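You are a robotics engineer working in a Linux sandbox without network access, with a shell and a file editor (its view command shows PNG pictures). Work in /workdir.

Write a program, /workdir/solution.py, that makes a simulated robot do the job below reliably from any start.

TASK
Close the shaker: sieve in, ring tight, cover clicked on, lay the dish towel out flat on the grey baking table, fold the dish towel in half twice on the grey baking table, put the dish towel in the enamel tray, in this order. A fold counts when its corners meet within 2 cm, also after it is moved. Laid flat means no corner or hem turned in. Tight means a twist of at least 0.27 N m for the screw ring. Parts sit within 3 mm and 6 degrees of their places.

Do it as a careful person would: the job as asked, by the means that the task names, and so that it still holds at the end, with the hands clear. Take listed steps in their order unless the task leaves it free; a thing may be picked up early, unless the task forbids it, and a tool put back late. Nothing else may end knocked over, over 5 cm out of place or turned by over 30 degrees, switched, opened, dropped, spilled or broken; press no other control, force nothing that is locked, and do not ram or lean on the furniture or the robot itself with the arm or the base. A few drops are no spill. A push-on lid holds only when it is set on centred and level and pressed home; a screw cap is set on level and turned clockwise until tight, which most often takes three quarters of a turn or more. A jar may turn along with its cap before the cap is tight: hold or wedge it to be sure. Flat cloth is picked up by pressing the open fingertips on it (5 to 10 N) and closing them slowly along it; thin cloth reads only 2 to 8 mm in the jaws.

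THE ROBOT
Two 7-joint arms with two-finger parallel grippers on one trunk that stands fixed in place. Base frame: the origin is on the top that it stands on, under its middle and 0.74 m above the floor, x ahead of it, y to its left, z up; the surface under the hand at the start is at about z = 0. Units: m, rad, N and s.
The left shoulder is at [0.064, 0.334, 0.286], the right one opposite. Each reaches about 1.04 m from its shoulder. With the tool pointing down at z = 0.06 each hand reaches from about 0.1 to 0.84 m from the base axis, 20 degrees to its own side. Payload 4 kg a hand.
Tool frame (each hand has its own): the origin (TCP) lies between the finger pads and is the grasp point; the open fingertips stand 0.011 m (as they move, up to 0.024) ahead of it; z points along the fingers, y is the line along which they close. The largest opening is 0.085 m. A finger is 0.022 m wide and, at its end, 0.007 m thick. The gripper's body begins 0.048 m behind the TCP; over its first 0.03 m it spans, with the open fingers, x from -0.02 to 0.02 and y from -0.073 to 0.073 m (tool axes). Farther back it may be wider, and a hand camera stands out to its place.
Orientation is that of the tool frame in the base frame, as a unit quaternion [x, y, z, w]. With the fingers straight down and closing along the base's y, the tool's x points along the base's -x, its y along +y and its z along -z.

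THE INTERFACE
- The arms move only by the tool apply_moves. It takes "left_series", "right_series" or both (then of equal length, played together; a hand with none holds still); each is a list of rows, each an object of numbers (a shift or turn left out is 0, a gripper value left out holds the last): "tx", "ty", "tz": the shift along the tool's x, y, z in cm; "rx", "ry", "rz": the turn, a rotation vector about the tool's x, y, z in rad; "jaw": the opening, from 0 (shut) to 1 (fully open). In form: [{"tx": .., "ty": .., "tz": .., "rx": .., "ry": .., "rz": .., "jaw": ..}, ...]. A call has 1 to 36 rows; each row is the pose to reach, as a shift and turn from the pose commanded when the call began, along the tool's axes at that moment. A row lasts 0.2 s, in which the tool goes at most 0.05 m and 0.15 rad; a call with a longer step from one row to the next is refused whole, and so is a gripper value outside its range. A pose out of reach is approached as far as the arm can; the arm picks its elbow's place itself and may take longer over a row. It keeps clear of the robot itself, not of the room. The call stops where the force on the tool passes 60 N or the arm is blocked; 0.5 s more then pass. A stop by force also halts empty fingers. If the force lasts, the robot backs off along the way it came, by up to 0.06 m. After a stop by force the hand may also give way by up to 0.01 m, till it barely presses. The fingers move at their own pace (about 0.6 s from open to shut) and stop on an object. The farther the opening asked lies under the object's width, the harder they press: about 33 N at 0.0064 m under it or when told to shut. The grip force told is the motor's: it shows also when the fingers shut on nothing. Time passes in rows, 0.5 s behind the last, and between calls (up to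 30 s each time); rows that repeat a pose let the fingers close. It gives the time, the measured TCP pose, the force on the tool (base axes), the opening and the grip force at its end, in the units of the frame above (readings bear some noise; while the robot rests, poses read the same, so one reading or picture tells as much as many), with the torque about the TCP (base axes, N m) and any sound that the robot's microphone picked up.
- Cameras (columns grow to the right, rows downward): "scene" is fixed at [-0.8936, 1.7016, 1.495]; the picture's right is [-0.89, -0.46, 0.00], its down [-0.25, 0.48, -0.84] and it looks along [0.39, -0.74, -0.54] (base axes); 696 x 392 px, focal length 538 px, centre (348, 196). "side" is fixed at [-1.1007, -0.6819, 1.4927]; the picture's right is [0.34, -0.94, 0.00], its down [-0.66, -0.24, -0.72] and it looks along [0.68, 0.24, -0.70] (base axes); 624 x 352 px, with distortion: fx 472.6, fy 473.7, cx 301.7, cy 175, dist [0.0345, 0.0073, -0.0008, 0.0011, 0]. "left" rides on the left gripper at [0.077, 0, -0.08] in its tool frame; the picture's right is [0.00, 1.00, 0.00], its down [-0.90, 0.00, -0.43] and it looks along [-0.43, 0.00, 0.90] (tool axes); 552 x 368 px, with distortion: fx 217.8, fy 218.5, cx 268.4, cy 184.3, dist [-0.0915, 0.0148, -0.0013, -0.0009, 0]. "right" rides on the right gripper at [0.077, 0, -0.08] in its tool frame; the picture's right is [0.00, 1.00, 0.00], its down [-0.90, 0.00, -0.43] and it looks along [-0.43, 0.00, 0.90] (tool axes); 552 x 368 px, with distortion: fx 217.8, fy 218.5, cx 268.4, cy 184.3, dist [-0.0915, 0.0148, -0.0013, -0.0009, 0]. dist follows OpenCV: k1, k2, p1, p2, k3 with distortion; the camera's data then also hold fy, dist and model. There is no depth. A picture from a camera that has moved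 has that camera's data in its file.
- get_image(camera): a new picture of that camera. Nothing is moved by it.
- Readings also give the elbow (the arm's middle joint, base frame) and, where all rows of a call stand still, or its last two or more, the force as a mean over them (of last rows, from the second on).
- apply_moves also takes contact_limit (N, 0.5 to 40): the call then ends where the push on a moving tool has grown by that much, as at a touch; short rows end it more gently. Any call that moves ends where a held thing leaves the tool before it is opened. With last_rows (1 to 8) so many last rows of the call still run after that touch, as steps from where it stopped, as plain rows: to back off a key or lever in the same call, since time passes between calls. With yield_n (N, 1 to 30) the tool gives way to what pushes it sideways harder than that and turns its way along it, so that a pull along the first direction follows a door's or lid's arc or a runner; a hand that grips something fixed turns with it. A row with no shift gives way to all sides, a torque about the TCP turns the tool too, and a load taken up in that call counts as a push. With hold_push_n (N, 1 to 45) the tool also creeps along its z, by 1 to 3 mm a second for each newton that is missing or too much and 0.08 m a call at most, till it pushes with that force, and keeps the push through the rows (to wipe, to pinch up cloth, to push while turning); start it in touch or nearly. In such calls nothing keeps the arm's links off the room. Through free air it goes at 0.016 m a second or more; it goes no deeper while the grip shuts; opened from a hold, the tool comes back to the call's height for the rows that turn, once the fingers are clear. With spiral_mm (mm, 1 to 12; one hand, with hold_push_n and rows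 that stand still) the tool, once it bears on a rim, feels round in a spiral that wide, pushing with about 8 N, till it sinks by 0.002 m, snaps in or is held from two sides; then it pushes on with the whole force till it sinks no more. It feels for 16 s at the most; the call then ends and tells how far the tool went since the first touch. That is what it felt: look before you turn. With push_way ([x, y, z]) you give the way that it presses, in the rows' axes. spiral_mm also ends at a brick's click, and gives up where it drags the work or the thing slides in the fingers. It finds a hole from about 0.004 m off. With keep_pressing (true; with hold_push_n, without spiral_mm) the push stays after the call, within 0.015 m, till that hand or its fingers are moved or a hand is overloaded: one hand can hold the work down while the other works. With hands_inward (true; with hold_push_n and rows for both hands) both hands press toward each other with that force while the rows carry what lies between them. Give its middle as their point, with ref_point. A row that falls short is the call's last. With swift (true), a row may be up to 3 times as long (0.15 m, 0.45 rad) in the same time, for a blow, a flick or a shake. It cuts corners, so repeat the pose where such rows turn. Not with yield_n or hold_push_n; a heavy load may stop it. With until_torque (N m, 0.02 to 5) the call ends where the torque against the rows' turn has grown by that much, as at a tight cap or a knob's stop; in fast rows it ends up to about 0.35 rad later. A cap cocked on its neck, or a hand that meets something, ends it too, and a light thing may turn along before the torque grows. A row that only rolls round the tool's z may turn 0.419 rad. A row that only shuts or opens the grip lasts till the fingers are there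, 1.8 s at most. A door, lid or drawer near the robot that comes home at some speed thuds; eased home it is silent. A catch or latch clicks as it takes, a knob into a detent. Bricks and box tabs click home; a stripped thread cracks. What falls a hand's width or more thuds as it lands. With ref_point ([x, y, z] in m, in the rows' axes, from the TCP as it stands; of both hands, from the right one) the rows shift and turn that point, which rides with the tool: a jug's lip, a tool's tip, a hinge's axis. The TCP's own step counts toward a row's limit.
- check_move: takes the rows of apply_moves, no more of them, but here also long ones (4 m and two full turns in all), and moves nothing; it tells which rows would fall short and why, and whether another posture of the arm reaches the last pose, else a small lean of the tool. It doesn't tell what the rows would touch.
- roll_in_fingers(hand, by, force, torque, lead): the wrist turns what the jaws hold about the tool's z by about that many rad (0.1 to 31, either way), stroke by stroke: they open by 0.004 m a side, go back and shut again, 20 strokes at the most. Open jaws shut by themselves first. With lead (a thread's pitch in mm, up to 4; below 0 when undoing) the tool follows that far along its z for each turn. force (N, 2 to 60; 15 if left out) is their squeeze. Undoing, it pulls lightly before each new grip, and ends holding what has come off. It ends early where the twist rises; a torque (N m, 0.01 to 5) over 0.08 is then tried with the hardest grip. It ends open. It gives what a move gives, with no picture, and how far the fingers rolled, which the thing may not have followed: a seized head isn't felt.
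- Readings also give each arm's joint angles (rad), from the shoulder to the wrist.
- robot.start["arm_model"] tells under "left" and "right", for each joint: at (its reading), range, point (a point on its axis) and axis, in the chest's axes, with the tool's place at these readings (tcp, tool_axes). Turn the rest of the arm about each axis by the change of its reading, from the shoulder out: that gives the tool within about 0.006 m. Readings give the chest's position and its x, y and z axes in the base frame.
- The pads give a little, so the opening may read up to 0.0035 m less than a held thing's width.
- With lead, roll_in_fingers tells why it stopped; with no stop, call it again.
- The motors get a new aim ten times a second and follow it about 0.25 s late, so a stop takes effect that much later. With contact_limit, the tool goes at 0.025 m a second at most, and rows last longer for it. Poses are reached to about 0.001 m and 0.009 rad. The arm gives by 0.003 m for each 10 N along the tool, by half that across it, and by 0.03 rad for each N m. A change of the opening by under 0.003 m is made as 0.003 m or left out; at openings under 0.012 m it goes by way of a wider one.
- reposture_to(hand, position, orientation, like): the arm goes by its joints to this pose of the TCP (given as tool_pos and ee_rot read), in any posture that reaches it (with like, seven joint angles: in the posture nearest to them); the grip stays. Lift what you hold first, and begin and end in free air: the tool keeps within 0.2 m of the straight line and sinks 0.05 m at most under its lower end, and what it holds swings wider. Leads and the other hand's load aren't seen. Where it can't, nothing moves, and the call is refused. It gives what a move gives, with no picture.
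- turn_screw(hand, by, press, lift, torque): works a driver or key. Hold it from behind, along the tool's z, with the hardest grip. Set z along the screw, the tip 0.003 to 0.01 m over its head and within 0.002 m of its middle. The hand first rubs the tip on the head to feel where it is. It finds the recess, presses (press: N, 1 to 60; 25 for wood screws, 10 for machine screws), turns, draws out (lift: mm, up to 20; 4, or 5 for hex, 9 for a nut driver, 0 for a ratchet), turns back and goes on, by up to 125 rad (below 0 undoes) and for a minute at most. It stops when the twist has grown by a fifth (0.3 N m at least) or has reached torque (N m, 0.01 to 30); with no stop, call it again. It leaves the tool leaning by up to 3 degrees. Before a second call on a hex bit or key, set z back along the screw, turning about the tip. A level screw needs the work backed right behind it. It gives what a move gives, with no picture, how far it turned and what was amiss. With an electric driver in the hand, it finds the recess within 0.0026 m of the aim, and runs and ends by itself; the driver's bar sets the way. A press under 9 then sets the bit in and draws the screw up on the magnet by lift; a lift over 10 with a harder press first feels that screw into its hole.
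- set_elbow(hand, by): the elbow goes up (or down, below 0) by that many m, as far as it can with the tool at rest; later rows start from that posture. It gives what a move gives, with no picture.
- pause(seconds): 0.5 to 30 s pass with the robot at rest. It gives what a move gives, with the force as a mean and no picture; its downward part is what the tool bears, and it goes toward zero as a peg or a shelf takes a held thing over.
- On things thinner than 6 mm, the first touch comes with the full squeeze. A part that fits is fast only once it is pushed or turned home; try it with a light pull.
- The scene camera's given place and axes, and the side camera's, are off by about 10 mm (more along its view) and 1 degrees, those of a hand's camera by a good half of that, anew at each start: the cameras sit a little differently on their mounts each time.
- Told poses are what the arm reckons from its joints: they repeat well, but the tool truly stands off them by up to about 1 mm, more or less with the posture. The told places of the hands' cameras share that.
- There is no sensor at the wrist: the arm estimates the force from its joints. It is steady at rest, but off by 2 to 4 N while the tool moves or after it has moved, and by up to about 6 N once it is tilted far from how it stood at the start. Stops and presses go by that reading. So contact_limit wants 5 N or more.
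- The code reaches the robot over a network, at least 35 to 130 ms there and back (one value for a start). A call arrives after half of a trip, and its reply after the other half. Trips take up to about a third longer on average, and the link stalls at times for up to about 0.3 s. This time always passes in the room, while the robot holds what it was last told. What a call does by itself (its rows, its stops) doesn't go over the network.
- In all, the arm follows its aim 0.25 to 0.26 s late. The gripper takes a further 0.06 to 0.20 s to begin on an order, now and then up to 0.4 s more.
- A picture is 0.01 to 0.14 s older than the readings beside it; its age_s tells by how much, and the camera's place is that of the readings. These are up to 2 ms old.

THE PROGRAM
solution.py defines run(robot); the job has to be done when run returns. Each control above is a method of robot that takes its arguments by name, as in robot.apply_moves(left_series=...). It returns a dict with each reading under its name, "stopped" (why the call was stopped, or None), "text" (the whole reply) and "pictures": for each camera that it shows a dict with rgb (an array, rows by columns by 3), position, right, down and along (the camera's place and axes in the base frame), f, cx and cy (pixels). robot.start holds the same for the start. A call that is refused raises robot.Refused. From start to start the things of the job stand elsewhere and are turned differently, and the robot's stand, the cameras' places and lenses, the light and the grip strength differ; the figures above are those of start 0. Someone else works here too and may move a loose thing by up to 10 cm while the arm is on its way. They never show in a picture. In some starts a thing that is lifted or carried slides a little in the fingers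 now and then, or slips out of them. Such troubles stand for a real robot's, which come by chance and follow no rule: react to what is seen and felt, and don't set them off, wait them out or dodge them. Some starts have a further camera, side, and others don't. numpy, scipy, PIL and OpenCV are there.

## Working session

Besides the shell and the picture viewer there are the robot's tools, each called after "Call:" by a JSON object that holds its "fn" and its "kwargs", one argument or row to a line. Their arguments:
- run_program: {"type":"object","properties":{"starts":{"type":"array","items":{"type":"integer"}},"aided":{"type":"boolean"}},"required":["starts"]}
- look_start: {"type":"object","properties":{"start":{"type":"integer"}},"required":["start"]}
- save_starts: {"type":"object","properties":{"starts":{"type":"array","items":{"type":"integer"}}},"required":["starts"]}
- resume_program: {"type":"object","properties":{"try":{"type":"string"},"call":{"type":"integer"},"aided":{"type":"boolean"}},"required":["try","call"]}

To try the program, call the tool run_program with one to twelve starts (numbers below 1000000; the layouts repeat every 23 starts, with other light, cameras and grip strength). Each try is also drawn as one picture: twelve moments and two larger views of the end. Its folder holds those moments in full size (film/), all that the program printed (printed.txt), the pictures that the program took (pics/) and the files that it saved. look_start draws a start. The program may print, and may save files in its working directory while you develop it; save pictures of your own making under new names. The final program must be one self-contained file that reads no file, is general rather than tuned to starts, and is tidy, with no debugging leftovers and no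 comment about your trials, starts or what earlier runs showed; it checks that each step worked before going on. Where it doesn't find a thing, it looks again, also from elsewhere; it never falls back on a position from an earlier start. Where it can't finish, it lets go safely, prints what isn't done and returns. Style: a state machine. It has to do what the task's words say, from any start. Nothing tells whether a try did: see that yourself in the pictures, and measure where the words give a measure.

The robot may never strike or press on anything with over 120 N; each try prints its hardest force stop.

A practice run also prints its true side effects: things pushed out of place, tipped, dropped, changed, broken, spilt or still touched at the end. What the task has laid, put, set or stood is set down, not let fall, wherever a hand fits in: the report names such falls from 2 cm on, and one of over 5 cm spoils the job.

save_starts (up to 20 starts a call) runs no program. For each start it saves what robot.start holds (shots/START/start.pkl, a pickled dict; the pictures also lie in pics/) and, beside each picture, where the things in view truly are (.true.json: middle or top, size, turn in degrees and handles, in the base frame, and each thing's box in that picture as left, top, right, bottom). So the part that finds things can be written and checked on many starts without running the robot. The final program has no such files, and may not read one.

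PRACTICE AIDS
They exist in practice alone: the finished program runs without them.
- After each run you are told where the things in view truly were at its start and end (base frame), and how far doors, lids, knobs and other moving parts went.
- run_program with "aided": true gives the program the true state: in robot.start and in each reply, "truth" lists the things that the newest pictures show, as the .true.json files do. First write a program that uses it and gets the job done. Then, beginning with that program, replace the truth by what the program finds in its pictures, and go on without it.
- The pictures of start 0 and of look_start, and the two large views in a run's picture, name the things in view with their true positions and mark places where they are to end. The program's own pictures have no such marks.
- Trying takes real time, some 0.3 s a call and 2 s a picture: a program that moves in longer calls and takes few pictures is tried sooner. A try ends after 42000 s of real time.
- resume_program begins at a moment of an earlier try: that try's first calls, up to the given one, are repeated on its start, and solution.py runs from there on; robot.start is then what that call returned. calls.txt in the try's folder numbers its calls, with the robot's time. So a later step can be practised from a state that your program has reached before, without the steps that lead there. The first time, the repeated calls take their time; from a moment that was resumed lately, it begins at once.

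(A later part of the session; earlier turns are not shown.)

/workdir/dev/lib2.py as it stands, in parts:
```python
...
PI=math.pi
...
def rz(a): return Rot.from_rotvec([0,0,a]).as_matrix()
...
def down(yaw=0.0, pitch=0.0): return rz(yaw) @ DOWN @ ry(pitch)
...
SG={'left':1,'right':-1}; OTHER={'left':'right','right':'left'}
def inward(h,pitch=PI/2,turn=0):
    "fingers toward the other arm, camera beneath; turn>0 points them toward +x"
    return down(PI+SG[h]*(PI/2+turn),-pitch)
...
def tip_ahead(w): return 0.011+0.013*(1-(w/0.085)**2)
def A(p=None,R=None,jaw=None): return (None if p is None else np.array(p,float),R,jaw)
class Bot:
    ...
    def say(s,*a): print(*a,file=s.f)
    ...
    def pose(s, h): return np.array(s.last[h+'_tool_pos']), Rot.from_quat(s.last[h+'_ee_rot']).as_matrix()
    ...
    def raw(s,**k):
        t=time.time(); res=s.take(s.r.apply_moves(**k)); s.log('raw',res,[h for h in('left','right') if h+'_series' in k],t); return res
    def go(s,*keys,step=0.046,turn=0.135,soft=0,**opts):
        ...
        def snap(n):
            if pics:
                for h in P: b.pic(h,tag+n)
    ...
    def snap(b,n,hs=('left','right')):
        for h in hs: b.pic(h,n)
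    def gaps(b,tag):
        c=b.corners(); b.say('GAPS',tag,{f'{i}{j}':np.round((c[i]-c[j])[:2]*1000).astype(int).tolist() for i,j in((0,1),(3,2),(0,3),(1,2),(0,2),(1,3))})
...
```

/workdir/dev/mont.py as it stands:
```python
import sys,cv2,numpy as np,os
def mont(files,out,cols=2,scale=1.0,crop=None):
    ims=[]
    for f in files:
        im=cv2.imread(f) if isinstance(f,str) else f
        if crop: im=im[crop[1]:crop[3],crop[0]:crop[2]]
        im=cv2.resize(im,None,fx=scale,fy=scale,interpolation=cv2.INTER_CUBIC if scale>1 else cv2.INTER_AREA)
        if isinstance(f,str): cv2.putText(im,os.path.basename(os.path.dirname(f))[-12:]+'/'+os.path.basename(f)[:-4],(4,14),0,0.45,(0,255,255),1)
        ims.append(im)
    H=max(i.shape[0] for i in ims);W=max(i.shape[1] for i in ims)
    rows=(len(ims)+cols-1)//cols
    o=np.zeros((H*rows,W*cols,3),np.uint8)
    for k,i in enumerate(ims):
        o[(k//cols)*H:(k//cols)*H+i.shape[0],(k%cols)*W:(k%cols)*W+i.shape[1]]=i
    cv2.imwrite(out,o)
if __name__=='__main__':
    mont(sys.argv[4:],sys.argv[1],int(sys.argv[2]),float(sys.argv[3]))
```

View /workdir/v/m.png

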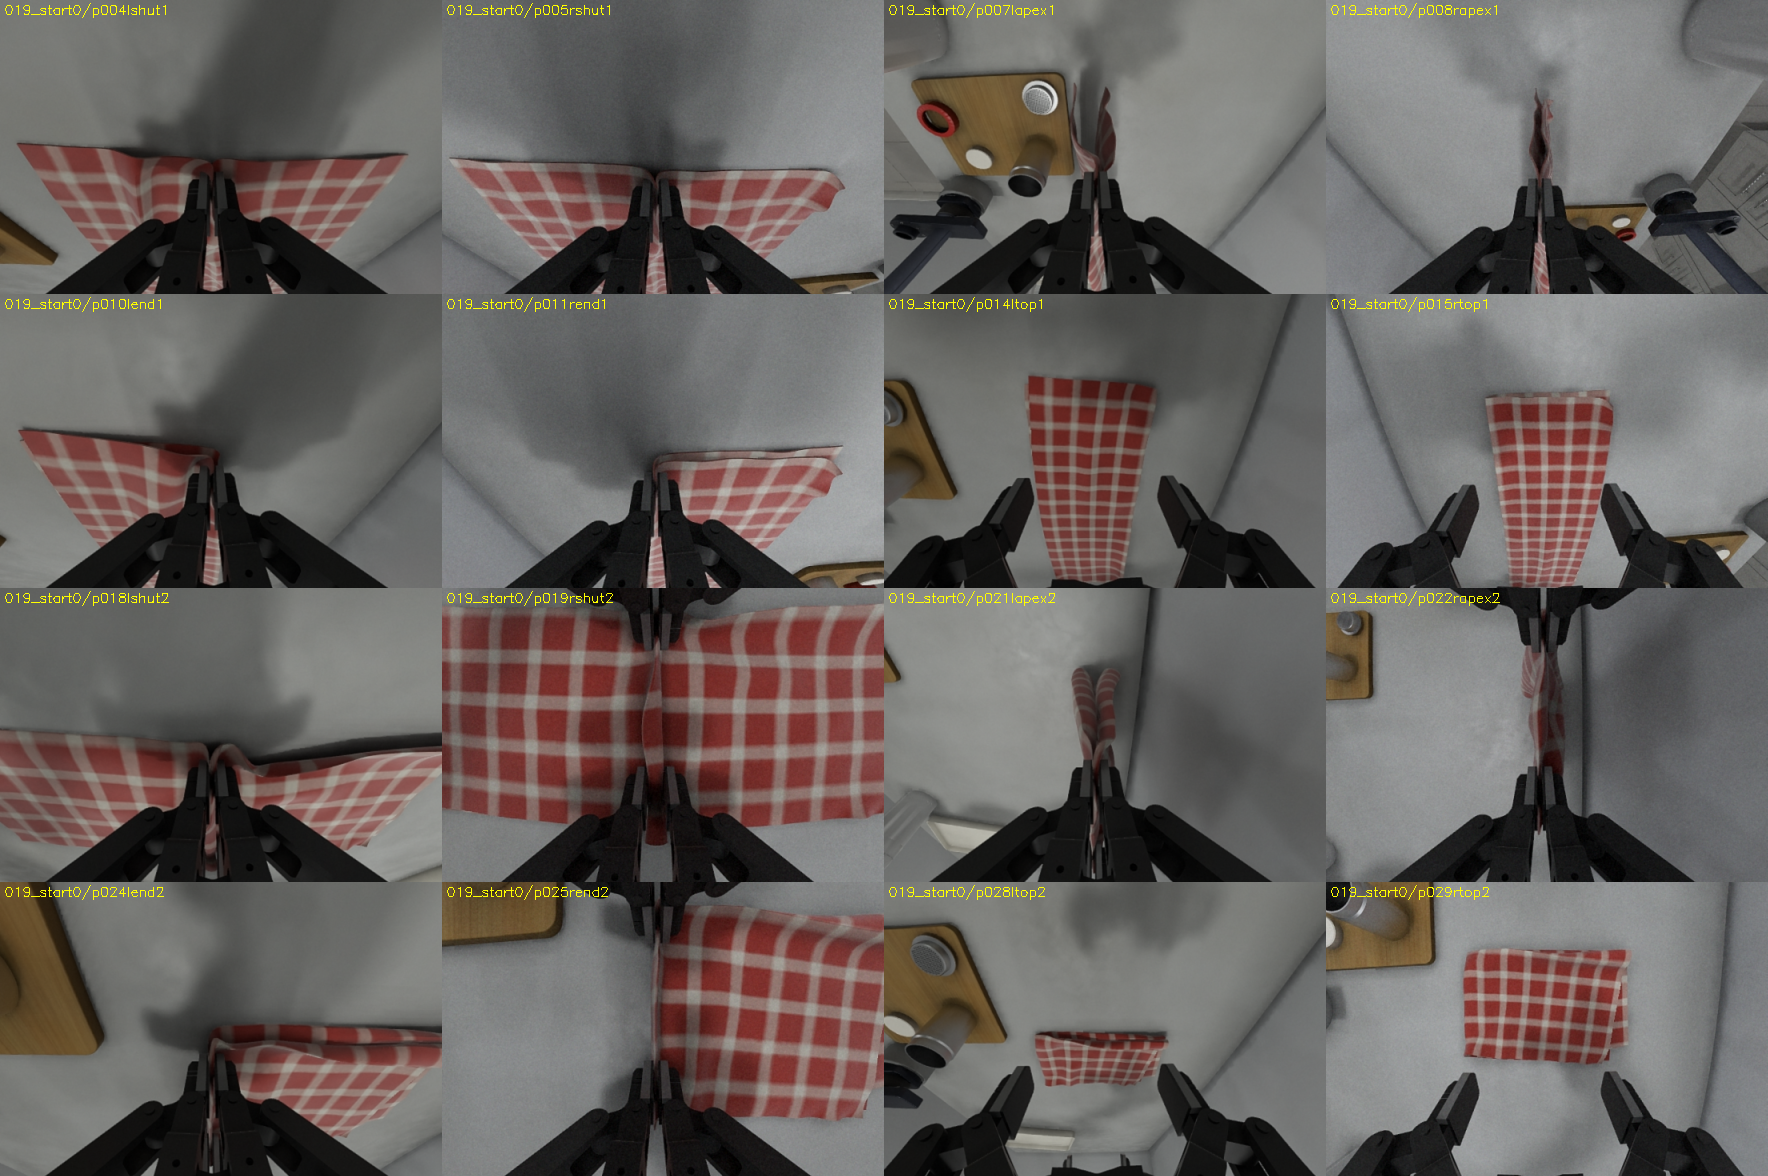

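```bash
cd /workdir; python3 - <<'E'
import cv2,numpy as np
fs=['019_start0/p019rshut2','019_start0/p018lshut2','016_start0/p004lshut','018_start0/p020lshut2','016_start0/p005rshut','017_start0/p015lshut']
ims=[cv2.resize(cv2.imread('runs/%s.png'%f)[150:350,190:350],None,fx=3.4,fy=3.4,interpolation=cv2.INTER_CUBIC) for f in fs]
ims=[np.clip((i/255.)**0.6*255,0,255).astype(np.uint8) for i in ims]
cv2.imwrite('v/m.png',np.vstack([np.hstack(ims[:3]),np.hstack(ims[3:])]))
E
```

```text
(no output)
```

View /workdir/v/m.png

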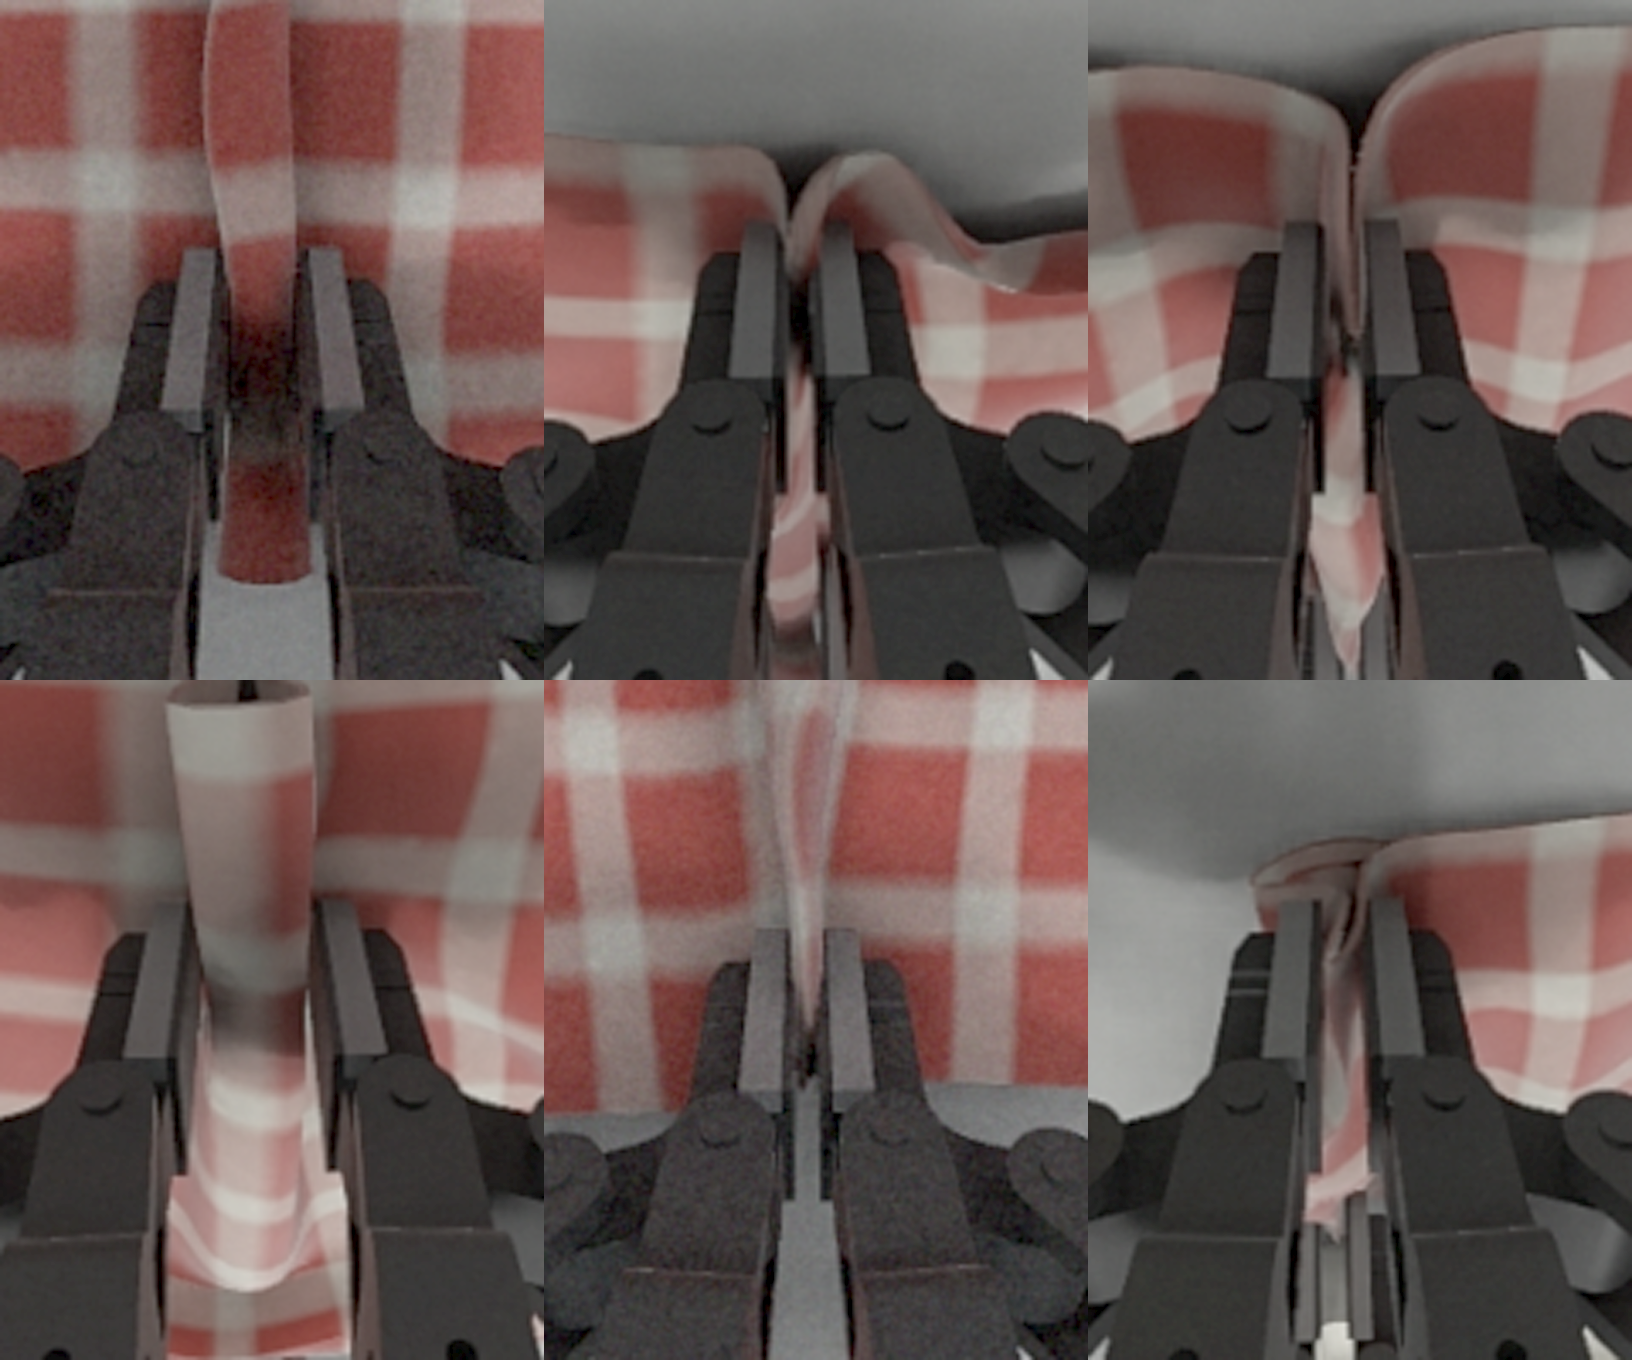

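```bash
cd /workdir; cat dev/lib2.py > solution.py; cat >> solution.py <<'E'
def run(robot):
    b=Bot(robot); Z=np.array([0,0,1.])
    S={h:b.pose(h) for h in SG}; m=sum(p for p,_ in S.values())/2; u=S['left'][0]-S['right'][0]; a=math.atan2(u[1],u[0])
    at=lambda x,y,z,a=0,k=1:{h:A(np.array([x,y,z])+rz(a)@(S[h][0]-m)*k,rz(a)@S[h][1],0) for h in SG}
    for name,rows in (('wait',[{'jaw':0}]*3),('lift',[{'tz':-0.4,'jaw':0}]*3),('yaw',[{'rz':0.12,'jaw':0},{'rz':0,'jaw':0},{'rz':-0.12,'jaw':0},{'jaw':0}]),('roll',[{'rx':0.1,'jaw':0},{'jaw':0},{'rx':-0.1,'jaw':0},{'jaw':0}]),('side',[{'ty':0.5,'jaw':0},{'ty':-0.5,'jaw':0},{'jaw':0}]),('again',[{'jaw':0.2},{'jaw':0}])):
        b.say(name); r=b.raw(right_series=rows)
        if r['right_gripper_width']<0.006: break
    b.snap('shut2')
    t=PI/2-a; k=1
    b.go(at(m[0],m[1],0.06),soft=2); b.snap('low2')
    b.go(at(m[0],m[1],0.275),at(0.645,0,0.275,t),soft=4); b.snap('apex2')
    b.go(*[at(x,0,z,t) for x,z in((0.57,0.23),(0.50,0.18),(0.41,0.095),(0.36,0.055),(0.335,0.038))],soft=3); b.snap('end2')
    b.go({h:A(jaw=0.35) for h in SG},{h:A() for h in SG})
    b.go({h:A(b.pose(h)[0]+[-0.012,0,0.05]) for h in SG},{'left':A([0.42,0.2,0.18],inward('left',0.3),1),'right':A([0.42,-0.06,0.18],down(1.5*PI,0.3),1)}); b.snap('top2'); b.gaps('fold2')
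E
```

```text
(no output)
```

Call:
{"fn": "resume_program", "kwargs": {
  "try": "runs/019_start0",
  "call": 86,
  "aided": true
}}

```text
start 0: the program ran to its end; ended at 154 s after 21 calls; force stops 0; side effects: none; picture: runs/020_start0/film.png
truly, at the start (base frame, m): sieve top middle [0.218, 0.227, 0.022], turned -108.0 degrees; screw ring middle [0.04, 0.197, 0.02], turned 28.0 degrees; dust cover middle [0.08, 0.115, 0.019], turned -90.0 degrees; dish towel middle [0.241, -0.214, 0.027], its own corners [[0.339, -0.291, 0.001], [0.203, -0.223, 0.001], [0.115, -0.237, 0.003], [0.339, -0.244, 0.043]], 16% lying open; grey baking table top [0.33, -0.23, 0.0], turned 90.0 degrees; towel tray top [0.156, -0.574, 0.004], turned -103.0 degrees; enamel tray middle [0.156, -0.574, 0.014], turned -103.0 degrees
truly, at the end (base frame, m): sieve top middle [0.218, 0.227, 0.022], turned -108.0 degrees; screw ring middle [0.04, 0.197, 0.02], turned 28.0 degrees; dust cover middle [0.08, 0.115, 0.019], turned -90.0 degrees; dish towel middle [0.438, 0.016, 0.005], its own corners [[0.598, 0.02, 0.001], [0.526, 0.048, 0.001], [0.54, -0.087, 0.001], [0.529, -0.081, 0.014]], 29% lying open; grey baking table top [0.33, -0.23, 0.0], turned 90.0 degrees; towel tray top [0.156, -0.574, 0.004], turned -103.0 degrees; shaker can middle [0.195, 0.125, 0.055], turned -90.0 degrees; small drying board middle [0.135, 0.16, 0.006], turned -90.0 degrees
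```

```bash
cd /workdir; cat runs/020_start0/log.txt | grep -v 'pic p...l'; rm v/m.png; python3 dev/mont.py v/m.png 4 0.7 runs/020_start0/p0??[lr]*.png
```

```text
wait
1 raw t=128.4(14) r [0.435, -0.002, 0.028] F[1.3, 0.2, 11.3] w0.0120 g30
lift
2 raw t=129.5(16) r [0.435, -0.003, 0.029] F[3.5, -0.1, 3.7] w0.0115 g28
yaw
3 raw t=130.9(26) r [0.435, -0.004, 0.029] F[2.4, 0.4, 2.9] w0.0115 g29
roll
4 raw t=132.2(15) r [0.434, -0.003, 0.029] F[2.8, 0.1, 3.6] w0.0115 g29
side
5 raw t=133.4(25) r [0.434, -0.003, 0.029] F[2.3, 1.8, 4.3] w0.0115 g28
again
6 raw t=140.7(113) r [0.435, -0.002, 0.029] F[-0.6, 1.3, 1.6] w0.0125 g31
8 pic p008rshut2 {'top_z': 0.026, 'own_corners': [[0.41, -0.221, 0.001], [0.415, 0.225, 0.002], [0.418, 0.231, 0.004], [0.407, -0.201, 0.013]], 'lies_open': 0.45}
9 go t=141.8(18) l [0.548, -0.005, 0.053] F[-0.3, 1.2, -0.2] w0.0035 g32 r [0.433, -0.004, 0.059] F[-0.8, 0.7, 0.5] w0.0125 g31
11 pic p011rlow2 {'top_z': 0.052, 'own_corners': [[0.41, -0.222, 0.001], [0.415, 0.222, 0.002], [0.418, 0.228, 0.004], [0.407, -0.201, 0.013]], 'lies_open': 0.45}
12 go t=146.5(53) l [0.646, 0.057, 0.275] F[0.5, 0.2, 0.3] w0.0032 g33 r [0.645, -0.056, 0.275] F[-1.7, 1.1, 0.1] w0.0032 g10
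14 pic p014rapex2 {'top_z': 0.271, 'own_corners': [[0.674, 0.012, 0.001], [0.601, 0.039, 0.001], [0.638, -0.075, 0.021], [0.667, -0.069, 0.049]], 'lies_open': 0.07}
15 go t=149.6(26) l [0.334, 0.057, 0.039] F[0.2, -0.9, 2.1] w0.0035 g32 r [0.335, -0.058, 0.039] F[-0.5, 1.5, 1.6] w0.0032 g10
17 pic p017rend2 {'top_z': 0.036, 'own_corners': [[0.597, 0.02, 0.001], [0.526, 0.048, 0.001], [0.54, -0.087, 0.001], [0.529, -0.081, 0.013]], 'lies_open': 0.27}
18 go t=151.5(22) l [0.334, 0.058, 0.038] F[-0.7, -0.2, 1.0] w0.0296 g0 r [0.335, -0.058, 0.039] F[-0.5, 0.1, 0.7] w0.0301 g0
19 go t=153.8(15) l [0.421, 0.201, 0.18] F[-0.7, -1.0, -0.5] w0.0851 g0 r [0.421, -0.06, 0.18] F[-2.2, 0.7, 0.3] w0.0851 g0
21 pic p021rtop2 {'top_z': 0.031, 'own_corners': [[0.598, 0.02, 0.001], [0.526, 0.048, 0.001], [0.54, -0.087, 0.001], [0.529, -0.081, 0.014]], 'lies_open': 0.29}
GAPS fold2 {'01': [72, -28], '32': [-11, 6], '03': [69, 101], '12': [-14, 135], '02': [58, 107], '13': [-3, 129]}
```

```bash
cd /workdir; cat dev/lib2.py > solution.py; cat >> solution.py <<'E'
def run(robot):
    b=Bot(robot); Z=np.array([0,0,1.])
    S={h:b.pose(h) for h in SG}; p,R=S['right']; w=0.07
    b.go({'right':A(p+Z*0.008)},{'right':A(jaw=w/0.085),'left':A(S['left'][0]+Z*0.02,jaw=0),'rows':2},{'right':A(p+R[:,2]*(0.024-tip_ahead(w))+Z*0.002)}); b.snap('open')
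    b.raw(right_series=[{}]*2+[{'jaw':j} for j in (0.7,0.58,0.46,0.34,0.22,0.1,0)],hold_push_n=8); b.snap('shut2')
    S={h:b.pose(h) for h in SG}; m=sum(p for p,_ in S.values())/2; u=S['left'][0]-S['right'][0]; a=math.atan2(u[1],u[0])
    at=lambda x,y,z,a=0,k=1:{h:A(np.array([x,y,z])+rz(a)@(S[h][0]-m)*[1,1,k],rz(a)@S[h][1],0) for h in SG}
    t=PI/2-a
    b.go(at(m[0],m[1],0.27),at(0.645,0,0.27,t),soft=4); b.snap('apex2')
    b.go(*[at(x,0,z,t) for x,z in((0.57,0.225),(0.50,0.175),(0.41,0.09),(0.37,0.06))],at(0.345,0,0.04,t,0.2),soft=3); b.snap('end2')
    b.go({h:A(jaw=0.35) for h in SG},{h:A() for h in SG})
    b.go({h:A(b.pose(h)[0]+[-0.03,0,0.05]) for h in SG},{'left':A([0.42,0.2,0.18],inward('left',0.3),1),'right':A([0.42,-0.06,0.18],down(1.5*PI,0.3),1)}); b.snap('top2'); b.gaps('fold2')
E
```

```text
(no output)
```

Call:
{"fn": "resume_program", "kwargs": {
  "try": "runs/019_start0",
  "call": 86,
  "aided": true
}}

```text
start 0: the program ran to its end; ended at 145 s after 16 calls; force stops 0; side effects: none; picture: runs/021_start0/film.png
truly, at the start (base frame, m): sieve top middle [0.218, 0.227, 0.022], turned -108.0 degrees; screw ring middle [0.04, 0.197, 0.02], turned 28.0 degrees; dust cover middle [0.08, 0.115, 0.019], turned -90.0 degrees; dish towel middle [0.241, -0.214, 0.027], its own corners [[0.339, -0.291, 0.001], [0.203, -0.223, 0.001], [0.115, -0.237, 0.003], [0.339, -0.244, 0.043]], 16% lying open; grey baking table top [0.33, -0.23, 0.0], turned 90.0 degrees; towel tray top [0.156, -0.574, 0.004], turned -103.0 degrees; enamel tray middle [0.156, -0.574, 0.014], turned -103.0 degrees
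truly, at the end (base frame, m): sieve top middle [0.218, 0.227, 0.022], turned -108.0 degrees; screw ring middle [0.04, 0.197, 0.02], turned 28.0 degrees; dust cover middle [0.08, 0.115, 0.019], turned -90.0 degrees; dish towel middle [0.419, -0.023, 0.004], its own corners [[0.528, -0.117, 0.005], [0.532, -0.114, 0.001], [0.511, -0.128, 0.001], [0.496, -0.12, 0.016]], 26% lying open; grey baking table top [0.33, -0.23, 0.0], turned 90.0 degrees; towel tray top [0.156, -0.574, 0.004], turned -103.0 degrees; shaker can middle [0.195, 0.125, 0.055], turned -90.0 degrees; small drying board middle [0.135, 0.16, 0.006], turned -90.0 degrees
```

```bash
cd /workdir; cat runs/021_start0/log.txt | grep -v 'pic p...l'; rm v/m.png; python3 dev/mont.py v/m.png 4 0.7 runs/021_start0/p0??[lr]*.png
```

```text
1 go t=129.2(31) l [0.548, -0.005, 0.041] F[0.9, 0.6, 1.0] w0.0035 g33 r [0.438, -0.003, 0.02] F[-1.2, 0.0, 6.3] w0.0707 g2
3 pic p003ropen {'top_z': 0.038, 'own_corners': [[0.409, -0.221, 0.001], [0.416, 0.226, 0.002], [0.421, 0.233, 0.003], [0.406, -0.2, 0.013]], 'lies_open': 0.45}
4 raw t=133.3(77) r [0.437, -0.001, 0.03] F[1.0, 2.5, 11.6] w0.0067 g22
6 pic p006rshut2 {'top_z': 0.058, 'own_corners': [[0.384, -0.191, 0.001], [0.395, 0.197, 0.002], [0.394, 0.2, 0.003], [0.383, -0.158, 0.014]], 'lies_open': 0.41}
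7 go t=138.3(83) l [0.645, 0.055, 0.276] F[0.3, 0.9, 0.0] w0.0032 g33 r [0.644, -0.056, 0.259] F[-1.5, 0.9, 0.9] w0.0035 g33
9 pic p009rapex2 {'top_z': 0.287, 'own_corners': [[0.645, -0.094, 0.038], [0.635, -0.095, 0.031], [0.627, -0.109, 0.04], [0.673, -0.086, 0.071]], 'lies_open': 0.05}
10 go t=141.4(39) l [0.344, 0.056, 0.042] F[0.2, -0.9, 0.6] w0.0032 g33 r [0.345, -0.056, 0.039] F[-0.6, 2.2, 2.7] w0.0040 g32
12 pic p012rend2 {'top_z': 0.067, 'own_corners': [[0.527, -0.116, 0.005], [0.531, -0.114, 0.001], [0.51, -0.127, 0.001], [0.495, -0.119, 0.016]], 'lies_open': 0.22}
13 go t=142.7(8) l [0.344, 0.056, 0.043] F[0.5, -0.5, -0.1] w0.0291 g0 r [0.345, -0.056, 0.038] F[-0.9, 1.1, 0.2] w0.0301 g0
14 go t=144.8(10) l [0.42, 0.201, 0.179] F[-0.4, 0.8, -1.3] w0.0848 g0 r [0.42, -0.061, 0.18] F[-1.5, 0.0, 1.3] w0.0851 g0
16 pic p016rtop2 {'top_z': 0.033, 'own_corners': [[0.528, -0.117, 0.005], [0.532, -0.114, 0.001], [0.511, -0.128, 0.001], [0.496, -0.12, 0.016]], 'lies_open': 0.26}
GAPS fold2 {'01': [-4, -3], '32': [-15, 8], '03': [32, 3], '12': [21, 14], '02': [17, 11], '13': [36, 6]}
```

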